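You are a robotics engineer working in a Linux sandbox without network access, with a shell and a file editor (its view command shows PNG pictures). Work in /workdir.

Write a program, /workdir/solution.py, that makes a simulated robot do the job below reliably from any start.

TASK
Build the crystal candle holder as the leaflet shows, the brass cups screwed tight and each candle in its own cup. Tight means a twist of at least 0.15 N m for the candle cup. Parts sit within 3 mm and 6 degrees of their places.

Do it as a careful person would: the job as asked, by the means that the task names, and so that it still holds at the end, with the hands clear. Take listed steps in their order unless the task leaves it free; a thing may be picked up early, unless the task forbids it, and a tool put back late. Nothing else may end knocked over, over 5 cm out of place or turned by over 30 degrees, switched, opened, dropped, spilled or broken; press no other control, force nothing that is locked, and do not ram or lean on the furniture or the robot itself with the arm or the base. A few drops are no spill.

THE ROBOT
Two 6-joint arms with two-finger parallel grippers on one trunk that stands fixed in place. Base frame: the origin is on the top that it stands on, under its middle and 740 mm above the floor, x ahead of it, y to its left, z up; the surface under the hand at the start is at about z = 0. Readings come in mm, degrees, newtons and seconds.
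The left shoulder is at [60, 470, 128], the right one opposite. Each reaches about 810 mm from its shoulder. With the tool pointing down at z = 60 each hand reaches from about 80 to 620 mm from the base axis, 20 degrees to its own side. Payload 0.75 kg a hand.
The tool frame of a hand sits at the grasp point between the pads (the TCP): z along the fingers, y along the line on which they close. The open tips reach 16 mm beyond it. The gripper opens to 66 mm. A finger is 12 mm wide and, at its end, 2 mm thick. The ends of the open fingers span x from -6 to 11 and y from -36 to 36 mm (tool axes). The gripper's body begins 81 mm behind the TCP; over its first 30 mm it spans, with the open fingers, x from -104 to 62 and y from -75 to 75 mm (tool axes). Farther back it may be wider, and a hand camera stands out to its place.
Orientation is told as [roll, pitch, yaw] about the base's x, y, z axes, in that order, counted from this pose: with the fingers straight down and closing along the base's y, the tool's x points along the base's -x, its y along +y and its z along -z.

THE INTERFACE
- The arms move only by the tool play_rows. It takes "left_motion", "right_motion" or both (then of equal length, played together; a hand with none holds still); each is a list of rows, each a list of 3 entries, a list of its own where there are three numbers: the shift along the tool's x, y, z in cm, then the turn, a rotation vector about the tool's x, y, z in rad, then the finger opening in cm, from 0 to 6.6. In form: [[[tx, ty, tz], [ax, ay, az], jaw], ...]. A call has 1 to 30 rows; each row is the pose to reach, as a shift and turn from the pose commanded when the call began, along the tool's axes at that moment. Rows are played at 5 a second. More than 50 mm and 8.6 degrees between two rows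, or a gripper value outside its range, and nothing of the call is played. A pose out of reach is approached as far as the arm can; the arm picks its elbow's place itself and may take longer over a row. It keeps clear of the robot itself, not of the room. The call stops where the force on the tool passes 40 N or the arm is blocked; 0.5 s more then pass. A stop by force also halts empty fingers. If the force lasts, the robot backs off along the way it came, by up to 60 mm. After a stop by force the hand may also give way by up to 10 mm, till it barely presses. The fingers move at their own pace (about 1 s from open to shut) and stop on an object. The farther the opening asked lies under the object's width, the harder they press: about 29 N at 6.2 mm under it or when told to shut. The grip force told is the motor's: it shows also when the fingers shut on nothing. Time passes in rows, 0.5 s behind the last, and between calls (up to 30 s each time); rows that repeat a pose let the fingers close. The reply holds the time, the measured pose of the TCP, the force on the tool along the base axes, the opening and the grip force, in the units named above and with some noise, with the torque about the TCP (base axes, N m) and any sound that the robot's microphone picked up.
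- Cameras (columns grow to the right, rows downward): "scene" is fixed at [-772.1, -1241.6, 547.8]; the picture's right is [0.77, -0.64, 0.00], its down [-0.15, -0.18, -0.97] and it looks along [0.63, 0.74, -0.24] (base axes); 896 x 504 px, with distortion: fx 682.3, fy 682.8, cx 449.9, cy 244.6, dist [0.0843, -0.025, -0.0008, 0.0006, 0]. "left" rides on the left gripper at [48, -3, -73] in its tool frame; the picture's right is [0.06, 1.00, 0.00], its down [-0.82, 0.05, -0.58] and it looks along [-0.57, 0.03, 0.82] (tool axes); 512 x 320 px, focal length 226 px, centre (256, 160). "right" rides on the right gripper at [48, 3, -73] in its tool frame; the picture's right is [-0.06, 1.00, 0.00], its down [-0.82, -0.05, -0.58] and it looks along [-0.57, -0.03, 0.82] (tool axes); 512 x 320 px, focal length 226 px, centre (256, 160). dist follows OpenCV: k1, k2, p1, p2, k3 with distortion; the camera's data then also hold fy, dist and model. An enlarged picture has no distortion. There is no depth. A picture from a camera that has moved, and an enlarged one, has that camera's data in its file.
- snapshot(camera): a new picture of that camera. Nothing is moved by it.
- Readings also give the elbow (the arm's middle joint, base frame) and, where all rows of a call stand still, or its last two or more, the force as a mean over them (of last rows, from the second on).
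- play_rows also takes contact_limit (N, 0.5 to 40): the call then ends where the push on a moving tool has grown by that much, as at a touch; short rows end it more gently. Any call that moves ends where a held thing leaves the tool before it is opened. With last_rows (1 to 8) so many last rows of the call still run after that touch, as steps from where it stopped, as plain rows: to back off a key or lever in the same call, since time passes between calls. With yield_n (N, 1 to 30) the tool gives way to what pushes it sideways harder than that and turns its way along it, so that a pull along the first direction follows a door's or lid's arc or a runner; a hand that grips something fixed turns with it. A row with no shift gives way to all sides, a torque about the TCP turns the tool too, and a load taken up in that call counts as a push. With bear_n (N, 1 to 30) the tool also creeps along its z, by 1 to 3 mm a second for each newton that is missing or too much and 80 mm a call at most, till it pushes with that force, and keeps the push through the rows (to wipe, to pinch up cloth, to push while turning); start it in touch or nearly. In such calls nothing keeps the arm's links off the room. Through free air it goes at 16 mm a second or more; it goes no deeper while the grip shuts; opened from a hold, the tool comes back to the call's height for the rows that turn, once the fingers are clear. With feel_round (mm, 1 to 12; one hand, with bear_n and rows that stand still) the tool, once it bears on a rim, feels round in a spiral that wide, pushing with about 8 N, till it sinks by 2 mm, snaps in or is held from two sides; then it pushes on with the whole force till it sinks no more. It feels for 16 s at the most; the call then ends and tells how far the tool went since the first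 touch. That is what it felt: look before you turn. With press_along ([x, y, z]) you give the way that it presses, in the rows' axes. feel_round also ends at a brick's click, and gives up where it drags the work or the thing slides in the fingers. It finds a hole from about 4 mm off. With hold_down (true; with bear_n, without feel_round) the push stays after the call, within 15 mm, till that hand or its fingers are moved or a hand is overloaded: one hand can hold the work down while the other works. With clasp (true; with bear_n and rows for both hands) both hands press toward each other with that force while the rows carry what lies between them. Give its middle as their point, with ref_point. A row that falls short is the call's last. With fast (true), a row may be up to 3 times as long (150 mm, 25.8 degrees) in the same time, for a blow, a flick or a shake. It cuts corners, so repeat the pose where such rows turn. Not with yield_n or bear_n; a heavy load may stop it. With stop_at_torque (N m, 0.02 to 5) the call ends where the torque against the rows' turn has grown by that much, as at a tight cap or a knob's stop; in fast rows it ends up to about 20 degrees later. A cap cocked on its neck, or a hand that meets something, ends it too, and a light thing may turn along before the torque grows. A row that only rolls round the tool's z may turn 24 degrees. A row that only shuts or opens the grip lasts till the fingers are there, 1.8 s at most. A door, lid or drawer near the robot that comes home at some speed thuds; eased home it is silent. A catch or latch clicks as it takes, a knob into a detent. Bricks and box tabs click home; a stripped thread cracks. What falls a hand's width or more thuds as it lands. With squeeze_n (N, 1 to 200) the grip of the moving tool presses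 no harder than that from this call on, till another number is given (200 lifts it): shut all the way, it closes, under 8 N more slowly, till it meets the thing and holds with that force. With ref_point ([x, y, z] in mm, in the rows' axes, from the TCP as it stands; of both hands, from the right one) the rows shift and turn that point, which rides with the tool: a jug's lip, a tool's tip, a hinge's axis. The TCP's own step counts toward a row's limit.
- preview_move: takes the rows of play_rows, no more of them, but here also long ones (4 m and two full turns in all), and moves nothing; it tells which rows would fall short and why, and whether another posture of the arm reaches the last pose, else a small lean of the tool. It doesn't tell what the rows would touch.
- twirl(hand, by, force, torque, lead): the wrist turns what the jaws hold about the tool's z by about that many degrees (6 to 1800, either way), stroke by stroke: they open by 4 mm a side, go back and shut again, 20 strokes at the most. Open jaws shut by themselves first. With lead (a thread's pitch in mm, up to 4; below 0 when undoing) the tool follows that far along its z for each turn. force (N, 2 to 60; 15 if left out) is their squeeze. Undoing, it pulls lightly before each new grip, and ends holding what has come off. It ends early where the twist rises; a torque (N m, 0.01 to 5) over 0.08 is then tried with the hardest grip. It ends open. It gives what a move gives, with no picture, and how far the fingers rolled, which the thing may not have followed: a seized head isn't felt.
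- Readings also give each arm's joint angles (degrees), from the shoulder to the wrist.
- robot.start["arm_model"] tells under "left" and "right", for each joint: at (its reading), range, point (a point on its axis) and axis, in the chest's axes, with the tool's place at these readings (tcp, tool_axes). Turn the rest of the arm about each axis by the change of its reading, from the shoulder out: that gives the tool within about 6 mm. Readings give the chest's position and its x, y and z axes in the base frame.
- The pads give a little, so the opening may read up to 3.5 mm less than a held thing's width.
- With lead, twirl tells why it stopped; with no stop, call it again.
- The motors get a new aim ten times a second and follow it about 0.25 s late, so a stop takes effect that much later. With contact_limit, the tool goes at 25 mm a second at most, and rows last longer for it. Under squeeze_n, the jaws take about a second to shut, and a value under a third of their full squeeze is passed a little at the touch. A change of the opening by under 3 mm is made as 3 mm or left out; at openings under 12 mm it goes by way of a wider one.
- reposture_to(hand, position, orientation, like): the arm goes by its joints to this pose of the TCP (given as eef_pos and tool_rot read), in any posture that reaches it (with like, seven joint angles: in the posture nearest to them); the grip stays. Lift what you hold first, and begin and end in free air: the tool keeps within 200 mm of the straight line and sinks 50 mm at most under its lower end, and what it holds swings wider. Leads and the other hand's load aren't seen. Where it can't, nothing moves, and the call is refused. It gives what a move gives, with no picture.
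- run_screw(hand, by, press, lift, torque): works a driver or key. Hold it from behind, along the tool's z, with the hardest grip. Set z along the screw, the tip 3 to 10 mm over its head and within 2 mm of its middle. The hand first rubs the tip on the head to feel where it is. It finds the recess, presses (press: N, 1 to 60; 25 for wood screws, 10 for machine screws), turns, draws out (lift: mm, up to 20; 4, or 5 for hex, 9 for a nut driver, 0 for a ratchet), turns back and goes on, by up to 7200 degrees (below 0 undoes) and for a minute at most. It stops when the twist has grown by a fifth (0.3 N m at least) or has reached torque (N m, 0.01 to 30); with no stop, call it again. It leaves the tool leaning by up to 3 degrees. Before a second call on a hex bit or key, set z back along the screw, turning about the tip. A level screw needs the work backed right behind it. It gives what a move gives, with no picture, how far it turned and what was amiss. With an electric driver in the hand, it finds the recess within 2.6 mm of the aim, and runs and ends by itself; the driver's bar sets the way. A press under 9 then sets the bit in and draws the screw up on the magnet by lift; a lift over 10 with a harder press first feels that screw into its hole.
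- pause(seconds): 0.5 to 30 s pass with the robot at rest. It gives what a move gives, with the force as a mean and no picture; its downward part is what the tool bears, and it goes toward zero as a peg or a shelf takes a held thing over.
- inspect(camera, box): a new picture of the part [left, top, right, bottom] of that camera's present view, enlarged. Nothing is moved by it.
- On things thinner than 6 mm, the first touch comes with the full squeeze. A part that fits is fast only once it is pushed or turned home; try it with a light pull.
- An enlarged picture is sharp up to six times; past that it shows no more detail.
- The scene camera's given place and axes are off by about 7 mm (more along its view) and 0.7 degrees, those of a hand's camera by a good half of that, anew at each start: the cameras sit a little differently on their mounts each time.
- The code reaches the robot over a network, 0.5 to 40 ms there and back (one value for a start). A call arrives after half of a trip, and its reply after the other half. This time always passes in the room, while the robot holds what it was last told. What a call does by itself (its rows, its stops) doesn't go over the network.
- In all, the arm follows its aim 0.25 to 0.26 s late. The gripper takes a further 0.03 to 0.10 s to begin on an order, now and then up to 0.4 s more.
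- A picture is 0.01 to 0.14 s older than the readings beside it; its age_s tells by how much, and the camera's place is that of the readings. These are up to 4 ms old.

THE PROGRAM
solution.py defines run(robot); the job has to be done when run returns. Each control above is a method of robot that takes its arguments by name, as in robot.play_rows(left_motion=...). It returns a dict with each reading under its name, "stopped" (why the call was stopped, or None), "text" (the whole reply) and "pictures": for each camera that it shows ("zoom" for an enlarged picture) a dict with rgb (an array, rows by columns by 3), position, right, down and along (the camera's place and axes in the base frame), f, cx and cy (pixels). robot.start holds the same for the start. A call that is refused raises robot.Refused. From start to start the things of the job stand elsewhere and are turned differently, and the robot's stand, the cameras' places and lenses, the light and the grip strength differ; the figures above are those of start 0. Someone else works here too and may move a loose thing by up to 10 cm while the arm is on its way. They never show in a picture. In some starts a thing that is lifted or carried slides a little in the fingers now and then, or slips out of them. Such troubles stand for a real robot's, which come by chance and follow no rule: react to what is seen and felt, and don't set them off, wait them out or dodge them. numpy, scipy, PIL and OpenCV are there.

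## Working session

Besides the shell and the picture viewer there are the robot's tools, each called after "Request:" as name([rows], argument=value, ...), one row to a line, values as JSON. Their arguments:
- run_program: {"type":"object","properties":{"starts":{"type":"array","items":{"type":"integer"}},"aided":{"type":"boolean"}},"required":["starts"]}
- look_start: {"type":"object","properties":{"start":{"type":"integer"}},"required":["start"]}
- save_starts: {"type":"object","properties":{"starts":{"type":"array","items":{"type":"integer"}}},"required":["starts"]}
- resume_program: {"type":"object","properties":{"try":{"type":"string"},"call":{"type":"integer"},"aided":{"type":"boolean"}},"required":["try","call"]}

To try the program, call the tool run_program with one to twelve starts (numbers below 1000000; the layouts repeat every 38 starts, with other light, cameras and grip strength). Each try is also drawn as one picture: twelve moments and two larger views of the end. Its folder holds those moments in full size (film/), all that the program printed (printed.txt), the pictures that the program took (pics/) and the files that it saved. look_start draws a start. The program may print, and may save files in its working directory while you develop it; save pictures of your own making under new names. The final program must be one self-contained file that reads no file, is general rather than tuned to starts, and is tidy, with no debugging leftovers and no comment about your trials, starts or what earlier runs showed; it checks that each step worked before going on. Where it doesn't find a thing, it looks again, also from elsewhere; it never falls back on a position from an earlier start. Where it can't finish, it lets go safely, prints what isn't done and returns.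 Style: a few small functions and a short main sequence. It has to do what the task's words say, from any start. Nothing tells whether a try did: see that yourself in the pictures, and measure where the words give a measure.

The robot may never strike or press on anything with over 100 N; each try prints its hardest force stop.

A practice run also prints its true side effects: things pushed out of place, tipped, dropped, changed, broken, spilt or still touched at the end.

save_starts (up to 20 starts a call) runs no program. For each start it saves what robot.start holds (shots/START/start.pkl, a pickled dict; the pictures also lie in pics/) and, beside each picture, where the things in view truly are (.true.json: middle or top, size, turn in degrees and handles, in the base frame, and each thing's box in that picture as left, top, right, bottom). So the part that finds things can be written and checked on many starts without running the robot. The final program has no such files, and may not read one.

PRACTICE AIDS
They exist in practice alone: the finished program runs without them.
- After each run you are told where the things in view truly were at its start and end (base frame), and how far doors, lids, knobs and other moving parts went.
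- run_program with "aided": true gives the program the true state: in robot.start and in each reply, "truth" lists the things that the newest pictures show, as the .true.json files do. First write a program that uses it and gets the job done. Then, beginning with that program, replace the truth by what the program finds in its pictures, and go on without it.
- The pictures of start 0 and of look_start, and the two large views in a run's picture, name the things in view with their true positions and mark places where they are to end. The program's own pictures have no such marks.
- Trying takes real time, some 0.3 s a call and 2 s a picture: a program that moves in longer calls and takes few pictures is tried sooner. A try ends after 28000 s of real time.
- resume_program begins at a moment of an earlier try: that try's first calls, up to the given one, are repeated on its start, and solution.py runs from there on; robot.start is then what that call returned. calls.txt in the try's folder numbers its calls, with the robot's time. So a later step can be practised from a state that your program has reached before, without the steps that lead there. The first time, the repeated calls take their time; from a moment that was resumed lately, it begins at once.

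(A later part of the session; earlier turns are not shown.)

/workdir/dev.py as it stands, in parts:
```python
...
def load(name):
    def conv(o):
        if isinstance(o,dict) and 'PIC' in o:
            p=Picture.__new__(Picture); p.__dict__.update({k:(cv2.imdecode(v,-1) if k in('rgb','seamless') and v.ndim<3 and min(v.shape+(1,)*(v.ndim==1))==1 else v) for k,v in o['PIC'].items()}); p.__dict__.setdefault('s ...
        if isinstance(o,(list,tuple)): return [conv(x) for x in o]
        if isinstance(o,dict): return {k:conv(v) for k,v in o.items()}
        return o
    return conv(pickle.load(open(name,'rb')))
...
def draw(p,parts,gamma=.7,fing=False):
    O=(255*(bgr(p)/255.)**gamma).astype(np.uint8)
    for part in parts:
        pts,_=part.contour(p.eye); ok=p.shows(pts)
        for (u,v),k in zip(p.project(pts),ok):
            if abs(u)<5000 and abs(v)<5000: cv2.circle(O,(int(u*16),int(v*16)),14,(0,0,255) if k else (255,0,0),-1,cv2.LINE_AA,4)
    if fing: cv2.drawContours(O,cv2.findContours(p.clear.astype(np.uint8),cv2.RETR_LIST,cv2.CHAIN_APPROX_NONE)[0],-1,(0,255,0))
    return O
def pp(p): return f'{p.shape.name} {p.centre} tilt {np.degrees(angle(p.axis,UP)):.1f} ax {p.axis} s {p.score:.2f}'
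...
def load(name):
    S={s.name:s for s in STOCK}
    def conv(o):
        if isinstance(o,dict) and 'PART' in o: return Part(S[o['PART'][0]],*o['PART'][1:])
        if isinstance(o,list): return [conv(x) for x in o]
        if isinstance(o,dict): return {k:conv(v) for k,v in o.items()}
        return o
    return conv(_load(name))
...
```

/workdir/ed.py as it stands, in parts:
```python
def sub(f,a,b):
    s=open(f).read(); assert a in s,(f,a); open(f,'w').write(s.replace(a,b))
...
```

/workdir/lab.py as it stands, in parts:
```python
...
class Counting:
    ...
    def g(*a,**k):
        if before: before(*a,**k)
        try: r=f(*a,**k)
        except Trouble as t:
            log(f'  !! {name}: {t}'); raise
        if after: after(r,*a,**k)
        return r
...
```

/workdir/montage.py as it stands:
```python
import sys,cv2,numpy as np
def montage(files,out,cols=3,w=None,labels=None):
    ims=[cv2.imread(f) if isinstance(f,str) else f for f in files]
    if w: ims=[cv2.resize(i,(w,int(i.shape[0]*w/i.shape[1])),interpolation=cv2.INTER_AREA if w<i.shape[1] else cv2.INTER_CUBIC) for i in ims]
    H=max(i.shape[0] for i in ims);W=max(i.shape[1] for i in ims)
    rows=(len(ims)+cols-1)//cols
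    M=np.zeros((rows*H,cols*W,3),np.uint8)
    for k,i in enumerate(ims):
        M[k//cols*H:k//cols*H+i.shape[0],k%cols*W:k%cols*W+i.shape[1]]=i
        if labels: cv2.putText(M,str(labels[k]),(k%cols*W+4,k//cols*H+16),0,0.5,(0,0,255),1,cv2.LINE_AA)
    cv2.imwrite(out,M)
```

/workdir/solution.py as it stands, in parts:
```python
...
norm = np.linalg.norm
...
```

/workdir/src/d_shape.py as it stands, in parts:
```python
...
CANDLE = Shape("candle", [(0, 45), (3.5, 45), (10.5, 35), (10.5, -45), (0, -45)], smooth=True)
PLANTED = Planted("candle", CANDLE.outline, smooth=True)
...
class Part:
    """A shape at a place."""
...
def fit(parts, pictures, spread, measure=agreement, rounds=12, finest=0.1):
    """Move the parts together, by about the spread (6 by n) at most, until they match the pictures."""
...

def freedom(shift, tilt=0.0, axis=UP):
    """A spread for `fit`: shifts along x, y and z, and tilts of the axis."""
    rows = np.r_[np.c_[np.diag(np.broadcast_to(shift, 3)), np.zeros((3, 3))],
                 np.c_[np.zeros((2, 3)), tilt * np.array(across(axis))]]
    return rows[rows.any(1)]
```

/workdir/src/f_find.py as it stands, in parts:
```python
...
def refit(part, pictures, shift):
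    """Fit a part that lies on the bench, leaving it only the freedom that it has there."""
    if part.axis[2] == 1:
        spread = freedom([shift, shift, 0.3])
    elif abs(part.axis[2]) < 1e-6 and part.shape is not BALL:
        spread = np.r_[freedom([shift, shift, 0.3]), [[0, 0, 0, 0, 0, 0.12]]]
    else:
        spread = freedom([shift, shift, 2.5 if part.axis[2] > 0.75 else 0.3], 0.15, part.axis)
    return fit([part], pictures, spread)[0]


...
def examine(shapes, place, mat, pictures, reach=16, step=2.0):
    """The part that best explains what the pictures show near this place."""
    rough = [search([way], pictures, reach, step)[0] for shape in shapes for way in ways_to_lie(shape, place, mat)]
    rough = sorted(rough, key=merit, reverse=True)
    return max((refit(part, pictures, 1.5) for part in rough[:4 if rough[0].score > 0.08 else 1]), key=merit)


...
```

```bash
cd /workdir && cat src/i_work.py; cat lab.py mk.py resume.py x.py
```

```text
# ---------------------------------------------------------------- handling the parts

class Replan(Trouble):
    """A part lies otherwise than was thought."""


def travel(bench, arm, goal):
    """Go to these joint readings, clear of everything."""
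    for route in itertools.islice(routes(arm, goal, hand_spheres(arm.jaw, arm.held), bench.obstacles(arm)), 12):
        if arm.may_go(spaced(route)):
            return arm.follow(route[1:])
    raise Trouble(f"the {arm.side} arm has no free way")


def park(bench, arms, but=None):
    for arm in arms:
        if arm is not but and np.abs(arm.joints() - PARKED).max() > rad(3):
            travel(bench, arm, PARKED)


def holds(arm):
    return arm.held is not None and -7 < arm.width() - 2 * arm.held.shape.radius < 2.5


def locate(bench, part, pictures):
    """The part as these close pictures show it."""
    afresh = examine([part.shape], part.centre[:2], bench.mat, pictures, reach=10, step=0.7)
    seen = max(refit(part, pictures, 2), afresh, key=merit)
    if seen.score < 0.17:
        bench.empty.append(part.centre)
        raise Trouble(f"a {part.shape.name} is not where it was seen")
    bench.replace(part, seen)
    alike = abs(seen.axis @ part.axis) if part.shape in (BALL, SPOOL) else seen.axis @ part.axis
    if norm(seen.centre - part.centre) > 6 or alike < np.cos(rad(12)):
        raise Replan
    return seen


def take(bench, plan, route):
    """Look at the part on the way in, grip it and lift it."""
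    arm, part, T, pictures = plan.arm, plan.part, plan.pose, []
    arm.follow(route[1:])
    for back in (LOOK_BACK, 25):
        arm.settle(backed(T, back), within=4, step=15)
        pictures.append(arm.look_at(part.centre, max(part.shape.radius + 20, part.shape.top + 8)))
        seen = locate(bench, part, pictures)
        R = swing(part.axis * np.sign(part.axis @ seen.axis), seen.axis)
        T, part = frame(seen.centre + R @ (T[:3, 3] - part.centre), R @ T[:3, :3]), seen
    arm.settle(T, within=1.0)
    arm.set_jaw(0, squeeze_n=200)
    arm.held = part.moved(inverse(arm.pose()))
    arm.held.axis, arm.held.centre[1] = -arm.held.axis * np.sign(arm.held.axis[2]), 0
    if not holds(arm):
        raise Trouble(f"the {arm.side} hand has missed the {part.shape.name}")
    bench.replace(part, None)
    arm.straight(shifted(T, LIFT * UP), step=10)


def look_in_hand(arm):
    """Note where the part now sits between the fingers, in which it may have slid or turned."""
    if not holds(arm):
        raise Trouble(f"the {arm.side} hand has lost its part")
    shape = arm.held.shape
    picture = arm.look_at(apply(arm.pose(), arm.held.centre), max(shape.radius, shape.top) + 12)
    picture.clear = picture.seamless > 0
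    R, expected = picture.tool[:3, :3].T, arm.held.moved(picture.tool)
    spread = np.block([[R * [[2], [0.5], [2]], np.zeros((3, 3))], [np.zeros((2, 3)), R[:2] * [[0.015], [0.05]]]])
    guesses = [arm.held.nudged([x, 0, z, 0, tilt / 20, 0]) for x, z, tilt in itertools.product((-4, 0, 4), repeat=3)]
    fits = [fit([guess.moved(picture.tool)], [picture], spread, outermost if shape is BALL else agreement)[0] for guess in guesses]
    best = max(fits, key=lambda part: part.score - 0.006 * norm(part.centre - expected.centre) - 0.2 * angle(part.axis, expected.axis))
    arm.held = best.moved(inverse(picture.tool))


def let_go(arm, shape):
    """Open the fingers and back away."""
    arm.set_jaw(opening(shape))
    arm.held = None
    arm.straight(arm.eased(backed(arm.pose(), RETREAT)), step=10)


def seated(goal, pictures, within=2.5):
    """The part as the pictures show it at its goal, or None if it is not there."""
    seen = fit([Part(PLANTED, goal.centre) if goal.shape is CANDLE else goal], pictures, freedom([1, 1, 2], 0.03))[0]
    off = seen.centre - goal.centre
    return seen if seen.score > 0.18 and norm(off[:2]) < 4.5 and abs(off[2]) < within else None


def check_seat(arm, goal, within=2.5):
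    seen = seated(goal, [arm.look_at(goal.centre, max(goal.shape.radius, goal.shape.top) + 15)], within)
    if seen is None:
        raise Trouble(f"the {goal.shape.name} is not in its place")
    return seen


def offset(arm, goal):
    """How far beside and how far above its goal the held part is."""
    off = apply(arm.pose(), arm.held.centre) - goal.centre
    return norm(off[:2]), off[2]


def above(arm, goal, azimuth, height):
    """The tool pose that has the held part upright at this height above its goal."""
    return shifted(holding(arm.held, goal, azimuth), height * UP)


def line_up(bench, arm, goal):
    """Bring the held part just over the rod's tip, the cup or the free spot. Returns the hand's azimuth."""
    entry = bench.entry(goal)
    for _ in range(3):
        comfort, azimuth = way_to_put(bench, arm, arm.held, goal)
        if not comfort:
            break
        hover = arm.eased(above(arm, goal, azimuth, entry + HOVER))
        travel(bench, arm, arm.joints(hover))
        look_in_hand(arm)
        if gap(hover, arm.eased(above(arm, goal, azimuth, entry + HOVER)))[1] < rad(6):
            arm.settle(arm.eased(above(arm, goal, azimuth, entry + 7)), within=1.5, step=4)
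            arm.settle(above(arm, goal, azimuth, entry + 2), within=0.8, step=3)
            return azimuth
    raise Trouble(f"the {goal.shape.name} sits badly in the hand")


def thread(arm, goal, azimuth, entry):
    """Start the held part onto its rod or into its cup; where it meets a rim, feel for the hole."""
    deepest = min(8, entry + 1)
    for depth in (1, 4, deepest):
        arm.straight(above(arm, goal, azimuth, entry - depth), step=2)
    if offset(arm, goal)[1] > entry - deepest / 2:
        arm.call("play_rows", **arm.rows([arm.aim]), bear_n=4, feel_round=5, press_along=(-UP @ arm.aim[:3, :3]).tolist())
        arm.anchor()
    beside, height = offset(arm, goal)
    if beside > 5 or height > entry - deepest / 2 or not holds(arm):
        raise Trouble(f"the {goal.shape.name} does not go on")


def put(bench, arm, goal):
    """Bring the held part down to its goal (on a rod, in a cup or on the bench) and let go."""
    azimuth = line_up(bench, arm, goal)
    if bench.entry(goal):
        thread(arm, goal, azimuth, bench.entry(goal))
    down = shifted(arm.pose(), -(offset(arm, goal)[1] + 1) * UP)
    for _ in range(4):
        arm.straight(down, step=7)
        if offset(arm, goal)[1] < 1:
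            break
    let_go(arm, goal.shape)
    return check_seat(arm, goal)


def bring(bench, arms, goal, rod):
    """Bring a part to the goal, by way of a free spot where it cannot be done in one go."""
    for _ in range(5):
        plan, route = choose(bench, arms, bench.parts_for(goal.shape, rod), goal)
        park(bench, arms, but=plan.arm)
        try:
            take(bench, plan, route)
        except Replan:
            continue
        seen = put(bench, plan.arm, plan.goal)
        if plan.goal is goal:
            return
        bench.add(seen, rod)
    raise Trouble(f"no {goal.shape.name} could be taken")


# ---------------------------------------------------------------- screwing the cups

SEATED, TIGHT = 0.12, 0.27  # N m; the latter as read, with the wrist's own friction in it


def grip_cup(arm, T, squeeze):
    arm.follow([arm.joints(T)])
    arm.settle(T, within=1.2, step=4)
    arm.set_jaw(0, squeeze_n=squeeze)
    if abs(arm.width() - 2 * CUP.radius) > 3:
        raise Trouble("the fingers have missed the cup")
    return arm.pose()


def strays(arm, start):
    """Fingers that slip on a seated cup roll the hand off to the side."""
    return norm((arm.pose() - start)[:2, 3]) > 4


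def run_down(arm, T, stroke):
    """Turn the cup clockwise with a light grip, stroke by stroke, until it meets its seat."""
    for _ in range(int(rad(1500) / stroke)):
        start = grip_cup(arm, T, squeeze=16)
        met = arm.roll(stroke, sink=1.0, stop_at_torque=SEATED) or strays(arm, start)
        arm.set_jaw(opening(CUP))
        if met:
            return


def tighten(arm, T):
    """Turn the cup in small steps with the full grip. Tells whether the twist has risen to tight."""
    start = grip_cup(arm, T, squeeze=200)
    for _ in range(14):
        arm.roll(rad(3))
        twist = arm.get("wrist_torque")[2]
        if twist > TIGHT or strays(arm, start):
            break
    arm.set_jaw(opening(CUP))
    return twist > TIGHT


def screw(bench, arms, rod):
    """Screw the cup that rests on this rod down and tight."""
    cup = bench.stacks[rod][-1]
    (comfort, T, stroke), arm = max(((way_to_screw(bench, arm, cup), arm) for arm in arms), key=lambda way: way[0][0])
    if not comfort:
        raise Trouble(f"no hand can turn the {rod} cup")
    park(bench, arms, but=arm)
    arm.jaw = opening(CUP)
    travel(bench, arm, arm.joints(arm.eased(backed(T, 32))))
    T = shifted(T, (check_seat(arm, cup, within=6).centre - cup.centre) * [1, 1, 0])
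    arm.settle(arm.eased(backed(T, 24)), within=2)
    for _ in range(5):
        run_down(arm, T, stroke)
        if tighten(arm, T):
            let_go(arm, CUP)
            return check_seat(arm, cup, within=1.8)
    let_go(arm, CUP)
    raise Trouble(f"the {rod} cup does not get tight")


# ---------------------------------------------------------------- looking over the bench, and mishaps

def survey(arm, go, scatter):
    """Pictures of the arm's half of the bench from high up; with a scatter, from other places each time."""
    views = []
    for posture in SURVEY[arm.side]:
        try:
            go(np.minimum(rad(posture + np.random.uniform(-scatter, scatter, 6) * [1, 0.3, 0.3, 1, 1, 3]), HIGHEST - 0.1))
            views.append(arm.look_around())
        except Trouble as trouble:
            print(trouble)
    go(PARKED)
    return views


def get_to_know(arms):
    """Raise the hands, calibrate the arms and find everything on the bench."""
    for arm in arms:
        arm.anchor()
        arm.follow([arm.joints() + rad([0, -25, 25, 0, 0, 0]) * (arm.joints()[2] < rad(50))])
        arm.straight(shifted(arm.pose(), UP * max(0, 280 - arm.pose()[2, 3])))
        arm.follow([PARKED])
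    for scatter in (0, 3, 3):
        try:
            views = [survey(arm, lambda q: arm.follow([q]), scatter) for arm in arms]
            for arm, pictures in zip(arms, views):
                calibrate(arm, pictures)
            align(arms, sum(views, []))
            return Bench(sum(views, []))
        except Trouble as trouble:
            print(trouble)
    raise Trouble("the things on the bench could not be found")


def set_aside(bench, arm, rod):
    """Lift the held part off the rod that it may be on, and stand it on a free spot."""
    rise = bench.entry(arm.held.moved(arm.pose())) + HOVER
    arm.straight(arm.eased(shifted(arm.pose(), max(rise, 0) * UP)), step=7)
    look_in_hand(arm)
    for spot in bench.free_spots(arm.held.shape):
        if way_to_put(bench, arm, arm.held, spot)[0] > 0.2:
            return bench.add(put(bench, arm, spot), rod)
    raise Trouble(f"there is no place to put the {arm.held.shape.name} down")


def recover(bench, arms, rod):
    """Empty the hands and look over the bench again. Returns the new pictures."""
    for _ in range(3):
        try:
            for arm in arms:
                arm.anchor()
                if holds(arm):
                    set_aside(bench, arm, rod)
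                elif arm.jaw == 0:
                    let_go(arm, arm.held.shape if arm.held else CUP)
            park(bench, arms)
            pictures = sum((survey(arm, lambda q: travel(bench, arm, q), 6) for arm in arms), [])
            bench.follow_holder(pictures)
            return pictures
        except Trouble as trouble:
            print(trouble)
    raise Trouble("the hands could not be cleared")


def give_up(bench, arms):
    """Lower what a hand still holds until it rests on something, let go, and take the hands away."""
    for arm in arms:
        with contextlib.suppress(Trouble):
            if holds(arm):
                arm.straight(shifted(arm.pose(), -apply(arm.pose(), arm.held.centre)[2] * UP), step=8, contact_limit=10)
        with contextlib.suppress(Trouble):
            if arm.jaw == 0:
                let_go(arm, BALL)
            park(bench, [arm])


# ---------------------------------------------------------------- the job

STEPS = [(BALL, "tall"), (BALL, "medium"), (BALL, "short"), (SPOOL, "tall"), (SPOOL, "medium"), (BALL, "tall"),
         (BALL, "medium"), (SPOOL, "tall"), (BALL, "tall"), (DISH, "tall"), (DISH, "medium"), (DISH, "short"),
         (CUP, "short"), (CUP, "medium"), (CUP, "tall"), (CANDLE, "short"), (CANDLE, "medium"), (CANDLE, "tall")]


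def assemble(bench, arms, shape, rod):
    """Put the next part on this rod, and screw it tight if it is a cup."""
    stack, below, loose = bench.stacks[rod], list(bench.stacks[rod]), THREAD * (shape is CUP)
    for _ in range(6):
        try:
            for arm in arms:
                arm.anchor()
            if stack == below:
                bring(bench, arms, bench.seat(shape, rod, raised=loose), rod)
                stack.append(bench.seat(shape, rod))
            if shape is CUP:
                screw(bench, arms, rod)
            return
        except Trouble as trouble:
            print(trouble)
        pictures = recover(bench, arms, rod)
        stack[:] = below
        if seated(bench.seat(shape, rod, raised=loose / 2), pictures, within=2.5 + loose / 2):
            stack.append(bench.seat(shape, rod))
        bench.take_stock(pictures)
    raise Trouble(f"the {shape.name} could not be put on the {rod} rod")


def run(robot):
    arms, bench, steps = [Arm(robot, side) for side in SHOULDER], None, list(STEPS)
    try:
        bench = get_to_know(arms)
        while steps:
            assemble(bench, arms, *steps[0])
            steps.pop(0)
        park(bench, arms)
    except Trouble as trouble:
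        if bench:
            give_up(bench, arms)
        print(f"Stopped, because {trouble}. Not done:", ", ".join(f"{shape.name} on the {rod} rod" for shape, rod in steps))


import pickle,time,os
np.set_printoptions(precision=2,suppress=True,linewidth=200)
def dump(name,obj):
    def conv(o):
        if isinstance(o,Picture): return dict(PIC={k:(cv2.imencode('.png',v)[1] if k in('rgb','seamless') else v) for k,v in o.__dict__.items() if k not in('clear','edges')})
        if isinstance(o,Part): return dict(PART=(o.shape.name,o.centre,o.axis,o.score))
        if isinstance(o,(list,tuple)): return [conv(x) for x in o]
        if isinstance(o,dict): return {k:conv(v) for k,v in o.items()}
        return o
    pickle.dump(conv(obj),open(name,'wb'))
NC=[0]; T0=time.time(); LOOKS=[]
def log(*a): open('log.txt','a').write(' '.join(map(str,a))+'\n')
def pp(p): return f'{p.shape.name} {p.centre.round(1)} ax {p.axis} s {p.score:.2f}'
class Counting:
    def __init__(s,r): s.r=r; s.start=r.start; s.Refused=r.Refused
    def __getattr__(s,n):
        def f(**k):
            NC[0]+=1; r=getattr(s.r,n)(**k)
            if n=='preview_move' and 'every row' not in r['text']: log('    preview',r['text'][:230].replace('\n',' '))
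            return r
        return f
_call=Arm.call
def logged(self,name,**k):
    if 'feel_round' in k: log('FEEL')
    r=_call(self,name,**k); rows=k.get(self.side+'_motion',[])
    extra=[l for l in self.reading['text'].splitlines() if not l.startswith(('left_','right_','chest','time_s')) and 'joints allow' not in l]
    log(f"    #{NC[0]} t{self.reading['time_s']:.0f} {self.side[0]} {name} { {a:b for a,b in k.items() if 'motion' not in a and name!='reposture_to'} or ''} r{len(rows)} p{self.pose()[:3,3].round(1)} q{np.degrees(self.read_joints()).round()} F{self.get('contact_force')} M{self.get('wrist_torque')} w{self.width()} {extra or ''}")
    return r
Arm.call=logged
def wrap(name,before=None,after=None):
    f=globals()[name]
    def g(*a,**k):
        if before: before(*a,**k)
        try: r=f(*a,**k)
        except Trouble as t:
            log(f'  !! {name}: {t}'); raise
        if after: after(r,*a,**k)
        return r
    globals()[name]=g
_look_at=Arm.look_at
def look_at(self,*a):
    p=_look_at(self,*a); p.n=NC[0]; LOOKS[:]=[p]; return p
Arm.look_at=look_at
def keep(tag,pics,**k):
    os.makedirs('looks',exist_ok=True); dump(f'looks/{pics[-1].n:04d}_{tag}.pkl',dict(pics=pics,**k))
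def _bench(self,pictures,init=Bench.__init__):
    init(self,pictures); log('rods',[r.centre for r in self.rods.values()],'candles',{k:c.centre for k,c in self.candles.items()})
Bench.__init__=_bench
wrap('calibrate',before=lambda arm,pics:dump(f'views_{arm.side}.pkl',pics) if 0 else log('marks',sum(len(grid_marks(p)) for p in pics)))
wrap('align',before=lambda arms,pics:dump('survey.pkl',dict(V={a.side:[p for p in pics if p.side==a.side] for a in arms},err={a.side:a.error for a in arms})),after=lambda r,arms,pics:log('errors',[a.error.round(5).tolist() for a in arms]))
wrap('calibrate',after=lambda r,*a:log('calibrate',round(r,3)))
def save_state(bench,arms,shape,*r):
    log('STEP',shape.name,*r,f'call {NC[0]} real {time.time()-T0:.0f}')
    os.makedirs('states',exist_ok=True)
    dump(f'states/{NC[0]}.pkl',dict(bench=bench.__dict__,arms=[{k:v for k,v in a.__dict__.items() if k!='robot'} for a in arms],step=(shape.name,)+r))
wrap('assemble',before=save_state)
wrap('choose',after=lambda r,*a:log(f'  plan {r[0].ease:.2f} {r[0].arm.side} {pp(r[0].part)} slant {np.degrees(angle(-r[0].pose[:3,2],r[0].part.axis)):.0f} -> {r[0].goal.centre.round(1)}'))
wrap('locate',before=lambda b,p,pics:keep('locate',pics,part=p,mat=b.mat),after=lambda r,b,p,pics:log(f'  locate {pp(r)} moved {r.centre-p.centre}'))
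H=[0]
def _hand(r,arm):
    h,r=H[0],arm.held; keep('hand',LOOKS,held=h,out=r); log(f'  in hand {pp(r)} moved {r.centre-h.centre} {np.degrees(np.cross(h.axis,r.axis))} world {pp(r.moved(arm.pose()))}')
wrap('look_in_hand',before=lambda arm:H.__setitem__(0,arm.held),after=_hand)
def _seat(g,pics,*a,**k):
    r=fit([Part(PLANTED,g.centre) if g.shape is CANDLE else g],pics,freedom([1,1,2],.03))[0]; log(f'  seat {pp(r)} off {r.centre-g.centre}')
    if len(pics)==1: keep('seat',pics,goal=g,out=r)
wrap('seated',before=_seat)
wrap('tighten',after=lambda r,*a:log('  tighten',r))
wrap('screw',before=lambda b,arms,rod:log('  screw',[(a.side,round(w[0],2),np.degrees(w[2]).round(),w[1] is not None and np.degrees(a.joints(w[1])).round()) for a in arms for w in [way_to_screw(b,a,b.stacks[rod][-1])]]))
for _n in('take','put','choose'): wrap(_n)
wrap('recover',before=lambda *a:log('RECOVER'))
_fh=Bench.follow_holder
def follow_holder(self,p):
    _fh(self,p); log('  holder',[r.centre for r in self.rods.values()])
Bench.follow_holder=follow_holder
_stock=Bench.take_stock
def take_stock(self,pics):
    dump(f'stock{NC[0]}.pkl',dict(pics=pics,bench=self.__dict__)) if NC[0]>170 else 0
    _stock(self,pics)
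    for s in STOCK:
        for p in self.loose(s): log('  stock',pp(p))
    for k,p in self.candles.items(): log('  stock',k,pp(p))
Bench.take_stock=take_stock
_follow=Arm.follow; CTRL=[]
def follow(self,way,*a,**k):
    _follow(self,way,*a,**k); e=(self.pose()-self.pose_at(way[-1]))[:3,3]
    log(f'          err {e.round(1)} trim {np.degrees(self.trim)}')
    open('ctrl.txt','a').write(repr([self.side,self.joints().tolist(),solve(self.side,self.aim).tolist(),self.heading.tolist(),list(map(float,way[-1])),self.held.shape.name if self.held else ''])+'\n')
Arm.follow=follow
_run=run
def run(robot): _run(Counting(robot))
def restore(robot,path):
    S={s.name:s for s in STOCK}
    def conv(o):
        if isinstance(o,dict) and 'PART' in o:
            n,c,ax,sc=o['PART']; return Part(S[n] if n in S else min(RODS.values(),key=lambda r:abs(COLLAR_TOP-r.bottom-c[2])),c,ax,sc)
        if isinstance(o,list): return [conv(x) for x in o]
        if isinstance(o,dict): return {k:conv(v) for k,v in o.items()}
        return o
    D=conv(pickle.loads(path)); robot=Counting(robot); NC[0]=D.get('call',0)
    bench=Bench.__new__(Bench); bench.__dict__.update(D['bench'])
    arms=[Arm(robot,s) for s in SHOULDER]
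    for a,d in zip(arms,D['arms']): a.__dict__.update(d)
    if not hasattr(bench,'slots'): bench.slots=[Part(CANDLE,bench.rack+n*45*Y) for n in(-1,0,1)]; bench.empty=[]
    if not hasattr(bench,'origin'): bench.origin=bench.rods['tall'].centre.copy()
    return bench,arms
"""mk.py [try call [extra.py]]: builds solution.py; with a try and call, one that resumes there"""
import sys,glob,pickle
s=''.join(open(f).read() for f in sorted(glob.glob('/workdir/src/*.py')))+open('/workdir/lab.py').read()
if len(sys.argv)>2:
    D=pickle.load(open(f'/workdir/runs/{sys.argv[1]}/states/{sys.argv[2]}.pkl','rb')); D['call']=int(sys.argv[2])
    s+=f'\nSTATE={pickle.dumps(D)!r}\n'
    s+=open(sys.argv[3]).read() if len(sys.argv)>3 else open('/workdir/resume.py').read()
open('/workdir/solution.py','w').write(s)
def run(robot):
    bench,arms=restore(robot,STATE)
    for step in STEPS[sum(map(len,bench.stacks.values())):]:
        assemble(bench,arms,*step)
    park(bench,arms)
def run(robot):
    bench,arms=restore(robot,STATE)
    for arm in arms: arm.anchor()
    arm=arms[0]; cup=bench.stacks['medium'][-1]; _,T,stroke=way_to_screw(bench,arm,cup); park(bench,arms,but=arm)
    T=T@frame([0,0,0],turn(rad(90)*UP))
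    arm.jaw=opening(CUP); travel(bench,arm,arm.joints(backed(T,32))); arm.settle(T,2)
    grip_cup(arm,T,200); log('UNDO')
    for d in [.4]*8+[1]*6+[3]*4: arm.play([arm.aim@frame([0,0,0],turn(-rad(d)*UP))])
    log('REDO')
    for d in [3]*12:
        arm.roll(rad(d))
        if arm.get('wrist_torque')[2]>.3: break
    let_go(arm,CUP)
    for rod,where,tilt in (('short',[260,-200,160],10),('medium',[250,250,180],25),('tall',[120,120,110],15)):
        plan,route=choose(bench,arms,bench.parts_for(CANDLE,rod),bench.seat(CANDLE,rod)); park(bench,arms,but=plan.arm); arm=plan.arm
        take(bench,plan,route)
        travel(bench,arm,arm.joints(frame(where,turn(rad(tilt)*Y)@turn(rad(40)*UP)@DOWN))); let_go(arm,CANDLE)
    for k in range(2): bench.take_stock(recover(bench,arms,'tall'))
```

```bash
cd /workdir && cat lg.sh dev.py vh.py; ./lg.sh 025_start38 UNDO 60 | grep -v err | cut -c1-200; grep -v '^    ' runs/025_start38/log.txt; ls runs/025_start38/looks
```

```text
#!/bin/bash
# lg.sh run from-pattern count
grep -v preview /workdir/runs/$1/log.txt | sed -n "/$2/,\$p" | python -c "
import sys,re
out=[]
for l in sys.stdin:
    l=l.rstrip()
    if l.strip().startswith('err'): out[-1]+=' '+l.strip().split(' trim')[0]
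    else: out.append(l)
for l in out: print(re.sub(r' +',' ',l).replace('play_rows ','').replace('[ ','[').replace('. ',' ').replace('.]',']')[:${4:-260}])
" | head -${3:-60}
import os;os.environ["OMP_NUM_THREADS"]=os.environ["OPENBLAS_NUM_THREADS"]="1"
import glob,pickle,time,sys,json
for _f in sorted(glob.glob('/workdir/src/*.py')): exec(compile(open(_f).read(),_f,'exec'))
from montage import montage
np.set_printoptions(precision=2,suppress=True,linewidth=200)
def load(name):
    def conv(o):
        if isinstance(o,dict) and 'PIC' in o:
            p=Picture.__new__(Picture); p.__dict__.update({k:(cv2.imdecode(v,-1) if k in('rgb','seamless') and v.ndim<3 and min(v.shape+(1,)*(v.ndim==1))==1 else v) for k,v in o['PIC'].items()}); p.__dict__.setdefault('seamless',np.ones(p.rgb.shape[:2],np.uint8)); return p
        if isinstance(o,(list,tuple)): return [conv(x) for x in o]
        if isinstance(o,dict): return {k:conv(v) for k,v in o.items()}
        return o
    return conv(pickle.load(open(name,'rb')))
class FakeRobot: start={}
def fake(side,err=None):
    a=Arm(FakeRobot,side)
    if err is not None: a.error=err
    return a
def bgr(p): return p.rgb[...,::-1].copy()

def draw(p,parts,gamma=.7,fing=False):
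    O=(255*(bgr(p)/255.)**gamma).astype(np.uint8)
    for part in parts:
        pts,_=part.contour(p.eye); ok=p.shows(pts)
        for (u,v),k in zip(p.project(pts),ok):
            if abs(u)<5000 and abs(v)<5000: cv2.circle(O,(int(u*16),int(v*16)),14,(0,0,255) if k else (255,0,0),-1,cv2.LINE_AA,4)
    if fing: cv2.drawContours(O,cv2.findContours(p.clear.astype(np.uint8),cv2.RETR_LIST,cv2.CHAIN_APPROX_NONE)[0],-1,(0,255,0))
    return O
def pp(p): return f'{p.shape.name} {p.centre} tilt {np.degrees(angle(p.axis,UP)):.1f} ax {p.axis} s {p.score:.2f}'
def survey_of(path):
    D=load(path); arms=[fake(s,D['err'][s].copy()) for s in('left','right')]
    pics=[p for s in('left','right') for p in D['V'][s]]
    return arms,pics
def truth_of(n):
    th={}
    for f in glob.glob(f'/workdir/shots/{n%38}/pics/*.true.json'):
        for t in json.load(open(f))['things']: th[(t['name'],tuple(t['centre']))]=t
    return list(th.values())
def mosaic(pics,z=15):
    P=plan_points(z); best=np.zeros(P.shape[:2]); O=np.zeros(P.shape,np.uint8)
    for p in pics:
        w=p.shows(P)*unit(p.eye-P)[...,2]; m=w>best; best[m]=w[m]
        O[m]=cv2.remap(cv2.blur(bgr(p),(3,3)),p.project(P).astype(np.float32),None,1)[m]
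    return O
def aligned(path):
    arms,pics=survey_of(path); align(arms,pics); return arms,pics
cv2.setNumThreads(1)
def crops(pics,c,r=35,size=200,parts=None,k=6):
    out=[]
    for p in sorted(pics,key=lambda p:-unit(p.eye-c)[2]):
        if p.shows(np.array([c]))[0] and len(out)<k:
            u,v=p.project(np.array(c,float)); h=p.f*r/norm(p.eye-c); s=size/2/h
            out.append(cv2.warpAffine(draw(p,parts or [],.9),np.array([[s,0,size/2-s*u],[0,s,size/2-s*v]]),(size,size),flags=cv2.INTER_CUBIC))
    return out+[np.zeros((size,size,3),np.uint8)]*(k-len(out))
def bench_of(n):
    D=pickle.load(open(f'/workdir/benches/{n}.pkl','rb')); S={s.name:s for s in STOCK}
    B=Bench.__new__(Bench); B.mat=D['mat']; B.rods={k:Part(RODS[k],*p[1:]) for k,p in D['rods'].items()}
    B.candles={k:Part(CANDLE,*p[1:]) for k,p in D['candles'].items()}; B.rack=np.mean([c.centre for c in B.candles.values()],0)
    B.stacks={k:[] for k in B.rods}; B.seen=[Part(S[p[0]],*p[1:]) for p in D['seen']]
    return B,[fake(s,e) for s,e in zip(('left','right'),D['err'])]
_load=load
def load(name):
    S={s.name:s for s in STOCK}
    def conv(o):
        if isinstance(o,dict) and 'PART' in o: return Part(S[o['PART'][0]],*o['PART'][1:])
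        if isinstance(o,list): return [conv(x) for x in o]
        if isinstance(o,dict): return {k:conv(v) for k,v in o.items()}
        return o
    return conv(_load(name))
def state_of(run,call):
    S={s.name:s for s in STOCK}
    def conv(o):
        if isinstance(o,dict) and 'PART' in o:
            n,c,ax,sc=o['PART']; return Part(S[n] if n in S else min(RODS.values(),key=lambda r:abs(COLLAR_TOP-r.bottom-c[2])),c,ax,sc)
        if isinstance(o,list): return [conv(x) for x in o]
        if isinstance(o,dict): return {k:conv(v) for k,v in o.items()}
        return o
    D=conv(pickle.load(open(f'/workdir/runs/{run}/states/{call}.pkl','rb')) if call else _load(run))
    B=Bench.__new__(Bench); B.__dict__.update(D['bench'])
    if not call: return B,D['pics']
    arms=[fake(s) for s in SHOULDER]
    for a,d in zip(arms,D['arms']): a.__dict__.update(d)
    return B,arms
from dev import *
ims=[]
for f in sys.argv[1:]:
    D=load(f); p=D['pics'][-1]
    parts=[D[k].moved(p.tool) for k in('out',) if k in D] if 'hand' in f else [D.get('out') or D['part']]
    ims+=[bgr(p),draw(p,parts,fing=True)]
cv2.imwrite('v/m.png',np.vstack([np.hstack([cv2.resize(i,(800,500)) for i in ims[k:k+2]]) for k in range(0,len(ims),2)]))
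UNDO
 #994 t1150 l r1 p[355.2 126 176.4] q[-49 19 74 -1 88 -25] F[0 -1 2.8] M[-0.05 0.02 -0.02] w28.6
 #995 t1150 l r1 p[355.1 126 176.4] q[-49 19 74 -1 88 -25] F[1.1 -1.4 3.7] M[0 0.02 -0.02] w28.6
 #996 t1151 l r1 p[355.1 126 176.4] q[-49 19 74 -1 88 -26] F[2.3 -3.7 4 ] M[-0.01 0.07 -0.05] w28.6
 #997 t1152 l r1 p[355.2 126 176.4] q[-49 19 74 -1 88 -26] F[1.8 -2.7 4.5] M[0.01 0.06 -0.03] w28.6
 #998 t1153 l r1 p[355.3 126 176.4] q[-49 19 74 -1 88 -26] F[2.9 -2.9 5.3] M[0.04 0.06 -0.12] w28.6
 #999 t1153 l r1 p[355.3 126 176.4] q[-49 19 74 -1 88 -27] F[1.9 -3.3 4.7] M[0.05 0.07 -0.13] w28.6
 #1000 t1154 l r1 p[355.3 126 176.4] q[-49 19 74 -1 88 -27] F[2.1 -2.2 4.9] M[0.03 0.06 -0.14] w28.6
 #1001 t1155 l r1 p[355.3 126 176.4] q[-49 19 74 -1 88 -28] F[-0.5 -1.3 0.6] M[-0.11 -0.12 -0.13] w28.4
 #1002 t1156 l r1 p[355.4 126 176.4] q[-49 19 74 -1 88 -28] F[1.1 -2.4 1.8] M[-0.11 -0.09 -0.19] w28.4
 #1003 t1156 l r1 p[355.2 126.1 176.4] q[-49 19 74 -1 88 -29] F[-0.9 -0.9 -0.2] M[-0.06 -0.16 -0.17] w28.4
 #1004 t1157 l r1 p[355.1 126.1 176.4] q[-49 19 74 -1 88 -30] F[-0.5 -0.7 1.1] M[-0.07 -0.03 -0.22] w28.4
 #1005 t1158 l r1 p[355.1 126.1 176.4] q[-49 19 74 -1 88 -32] F[0.3 -0.6 1.2] M[-0.02 -0.04 -0.26] w28.4
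 #1006 t1158 l r1 p[355 126.1 176.4] q[-49 19 74 -1 88 -32] F[-0.6 0.2 0.7] M[-0.09 -0.02 -0.24] w28.4
 #1007 t1159 l r1 p[355 126.1 176.4] q[-49 19 74 -1 88 -34] F[-2.6 0.7 -0.4] M[-0.05 -0.05 -0.28] w28.4
 #1008 t1160 l r1 p[355 126.1 176.4] q[-49 19 74 -1 88 -36] F[-1.9 -0.8 0 ] M[0.01 -0.06 -0.24] w28.4
 #1009 t1161 l r1 p[355 126.1 176.4] q[-49 19 74 -1 88 -39] F[-1.7 1.3 1.3] M[0.1 -0.03 -0.18] w28.4
 #1010 t1161 l r1 p[355 126.1 176.4] q[-49 19 74 -1 88 -42] F[0.2 -0.7 2.3] M[0.1 -0.04 -0.19] w28.4
 #1011 t1162 l r1 p[355 126.1 176.4] q[-49 19 74 -1 88 -46] F[0.1 -1.8 3.9] M[0.17 0.05 -0.17] w28.4
REDO
 #1012 t1163 l r1 p[355 126.1 176.4] q[-49 19 74 -1 88 -44] F[0.6 -1.5 3.4] M[0.18 -0.03 0.19] w28.4
 #1013 t1164 l r1 p[355 126.1 176.4] q[-49 19 74 -1 88 -41] F[-1.4 0.6 2.3] M[-0.04 0.03 0.25] w28.4
 #1014 t1164 l r1 p[355.1 126.1 176.4] q[-49 19 74 -1 88 -38] F[-0.4 -1.1 2.3] M[-0.13 0.01 0.25] w28.4
 #1015 t1165 l r1 p[355.1 126.1 176.4] q[-49 19 74 -1 88 -35] F[-1.3 1 2.3] M[-0.07 0.07 0.26] w28.4
 #1016 t1166 l r1 p[355.1 126.1 176.4] q[-49 19 74 -1 88 -32] F[-1.3 0.3 0.1] M[-0.1 0.01 0.3 ] w28.4
 #1017 t1166 l r1 p[355.1 126.1 176.4] q[-49 19 74 -1 88 -29] F[-2.5 0.3 -0.5] M[-0.04 -0.03 0.3 ] w28.4
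 #1018 t1167 l r1 p[355.2 126.2 176.4] q[-49 19 74 -1 88 -26] F[-2.6 -0.3 -0.6] M[-0.01 -0.04 0.32] w28.4
 #1019 t1168 l r1 p[355.5 126.4 176.3] q[-49 19 74 -1 88 -25] F[-1.4 2.3 0.1] M[-0.01 0.02 0.07] w43.4
 plan 0.99 right candle [225 -11.3 59.4] ax [0 0 1] s 0.33 slant 15 -> [355.2 -74.3 148.5]
 locate candle [225 -10.9 59.7] ax [0 0 1] s 0.37 moved [0.02 0.41 0.28]
 locate candle [224.8 -11.1 59.7] ax [0 0 1] s 0.33 moved [-0.13 -0.17 0.04]
 #1031 t1183 r {'squeeze_n': 200} r1 p[224.7 -12.1 84.7] q[68 21 92 6 56 -29] F[-0.6 -0.9 -0.4] M[-0.04 -0.05 0.02] w18.8
 #1035 t1189 r r1 p[262.5 -201.4 163.9] q[49 1 102 7 84 3] F[0.4 0.5 1.5] M[-0.02 0.07 -0.04] w34.9
 plan 0.99 left candle [225 -56.3 59.4] ax [0 0 1] s 0.31 slant 15 -> [355.1 125.7 200.5]
 locate candle [224.5 -56.9 59.1] ax [0 0 1] s 0.36 moved [-0.49 -0.61 -0.26]
 locate candle [224.4 -57.1 58.9] ax [0 0 1] s 0.35 moved [-0.04 -0.2 -0.24]
 #1047 t1204 l {'squeeze_n': 200} r1 p[224.5 -56.3 85.9] q[-68 36 65 -14 72 54] F[-1 5.7 -0.1] M[0 -0.01 0.05] w18.8
 #1051 t1212 l r1 p[249.1 250.4 182.1] q[-38 -0 103 -17 99 -79] F[1.9 -1.7 0.4] M[-0.02 -0.06 -0.05] w34.9 ['heard: thud']
 plan 0.97 left candle [225 -101.3 59.4] ax [0 0 1] s 0.37 slant 25 -> [355.1 25.7 252.5]
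UNDO
REDO
  plan 0.99 right candle [225.  -11.3  59.4] ax [0. 0. 1.] s 0.33 slant 15 -> [355.2 -74.3 148.5]
  locate candle [225.  -10.9  59.7] ax [0. 0. 1.] s 0.37 moved [0.02 0.41 0.28]
  locate candle [224.8 -11.1  59.7] ax [0. 0. 1.] s 0.33 moved [-0.13 -0.17  0.04]
  plan 0.99 left candle [225.  -56.3  59.4] ax [0. 0. 1.] s 0.31 slant 15 -> [355.1 125.7 200.5]
  locate candle [224.5 -56.9  59.1] ax [0. 0. 1.] s 0.36 moved [-0.49 -0.61 -0.26]
  locate candle [224.4 -57.1  58.9] ax [0. 0. 1.] s 0.35 moved [-0.04 -0.2  -0.24]
  plan 0.97 left candle [ 225.  -101.3   59.4] ax [0. 0. 1.] s 0.37 slant 25 -> [355.1  25.7 252.5]
  !! locate: 
  !! take: 
1025_locate.pkl
1027_locate.pkl
1041_locate.pkl
1043_locate.pkl
1056_locate.pkl
```

```bash
cd /workdir && cat > t6.py <<'E'
from dev import *
D=load('runs/025_start38/looks/1056_locate.pkl'); pics,part,mat=D['pics'],D['part'],D['mat']
print(pp(part))
a=examine([part.shape], part.centre[:2], mat, pics, reach=10, step=0.7); b=refit(part,pics,2)
print(pp(a)); print(pp(b))
c=fit([Part(PLANTED,part.centre)],pics,freedom([2,2,.3]))[0]; print(pp(c))
cv2.imwrite('v/m.png',np.hstack([draw(pics[0],[a]),draw(pics[0],[b])]))
E
python t6.py
```

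```text
candle [ 224.97 -101.32   59.38] tilt 0.0 ax [0. 0. 1.] s 0.37
candle [ 216.32 -112.01   54.1 ] tilt 0.0 ax [0. 0. 1.] s 0.34
candle [ 224.37 -101.07   59.45] tilt 0.0 ax [0. 0. 1.] s 0.33
candle [ 224.45 -101.     58.96] tilt 0.0 ax [0. 0. 1.] s 0.39
```

View /workdir/v/m.png

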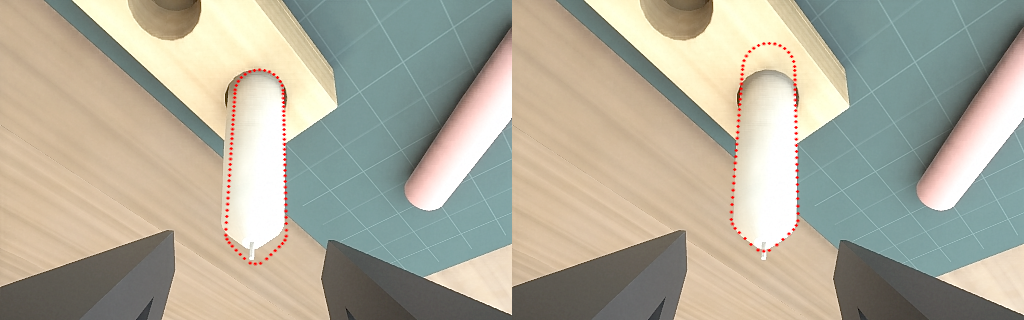

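```bash
cd /workdir && cat ed.py && cat > e1.py <<'E'
from ed import *
sub('src/d_shape.py','''def freedom(''','''def fit_part(part, pictures, spread):
    """Fit a single part. Of a standing candle only the upper half counts."""
    shape = PLANTED if part.shape is CANDLE and part.axis[2] == 1 else part.shape
    seen = fit([Part(shape, part.centre, part.axis)], pictures, spread)[0]
    return Part(part.shape, seen.centre, seen.axis, seen.score)


def freedom(''')
sub('src/f_find.py','''    return fit([part], pictures, spread)[0]''','''    return fit_part(part, pictures, spread)''')
sub('src/i_work.py','''    afresh = examine([part.shape], part.centre[:2], bench.mat, pictures, reach=10, step=0.7)
    seen = max(refit(part, pictures, 2), afresh, key=merit)
''','''    seen = refit(part, pictures, 2)
    if part.shape is not CANDLE or part.axis[2] < 1:
        seen = max(seen, examine([part.shape], part.centre[:2], bench.mat, pictures, reach=10, step=0.7), key=merit)
''')
sub('src/i_work.py','''    seen = fit([Part(PLANTED, goal.centre) if goal.shape is CANDLE else goal], pictures, freedom([1, 1, 2], 0.03))[0]
    off = seen.centre - goal.centre
    return seen if seen.score > 0.18 and norm(off[:2]) < 4.5 and abs(off[2]) < within else None
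''','''    if goal.shape is CANDLE:
        seen, within = fit_part(goal, pictures, freedom(1, 0.02)), 6
    else:
        seen = fit_part(goal, pictures, freedom([1, 1, 2], 0.03))
    off = seen.centre - goal.centre
    return seen if seen.score > 0.18 and norm(off[:2]) < 4.5 and abs(off[2]) < within else None
''')
sub('lab.py','''    r=fit([Part(PLANTED,g.centre) if g.shape is CANDLE else g],pics,freedom([1,1,2],.03))[0]; log''','''    r=fit_part(g,pics,freedom(1,.02) if g.shape is CANDLE else freedom([1,1,2],.03)); log''')
E
python e1.py && python mk.py && python -c "import ast;ast.parse(open('solution.py').read())" && df -h /workdir | tail -1 && du -sh runs
```

```text
def sub(f,a,b):
    s=open(f).read(); assert a in s,(f,a); open(f,'w').write(s.replace(a,b))
def cut(f,a,b,new):
    s=open(f).read(); i=s.index(a); j=s.index(b,i) if b else len(s); open(f,'w').write(s[:i]+new+s[j:])
/dev/vda        252G  3.4G   78G   5% /
1.8G	runs
```

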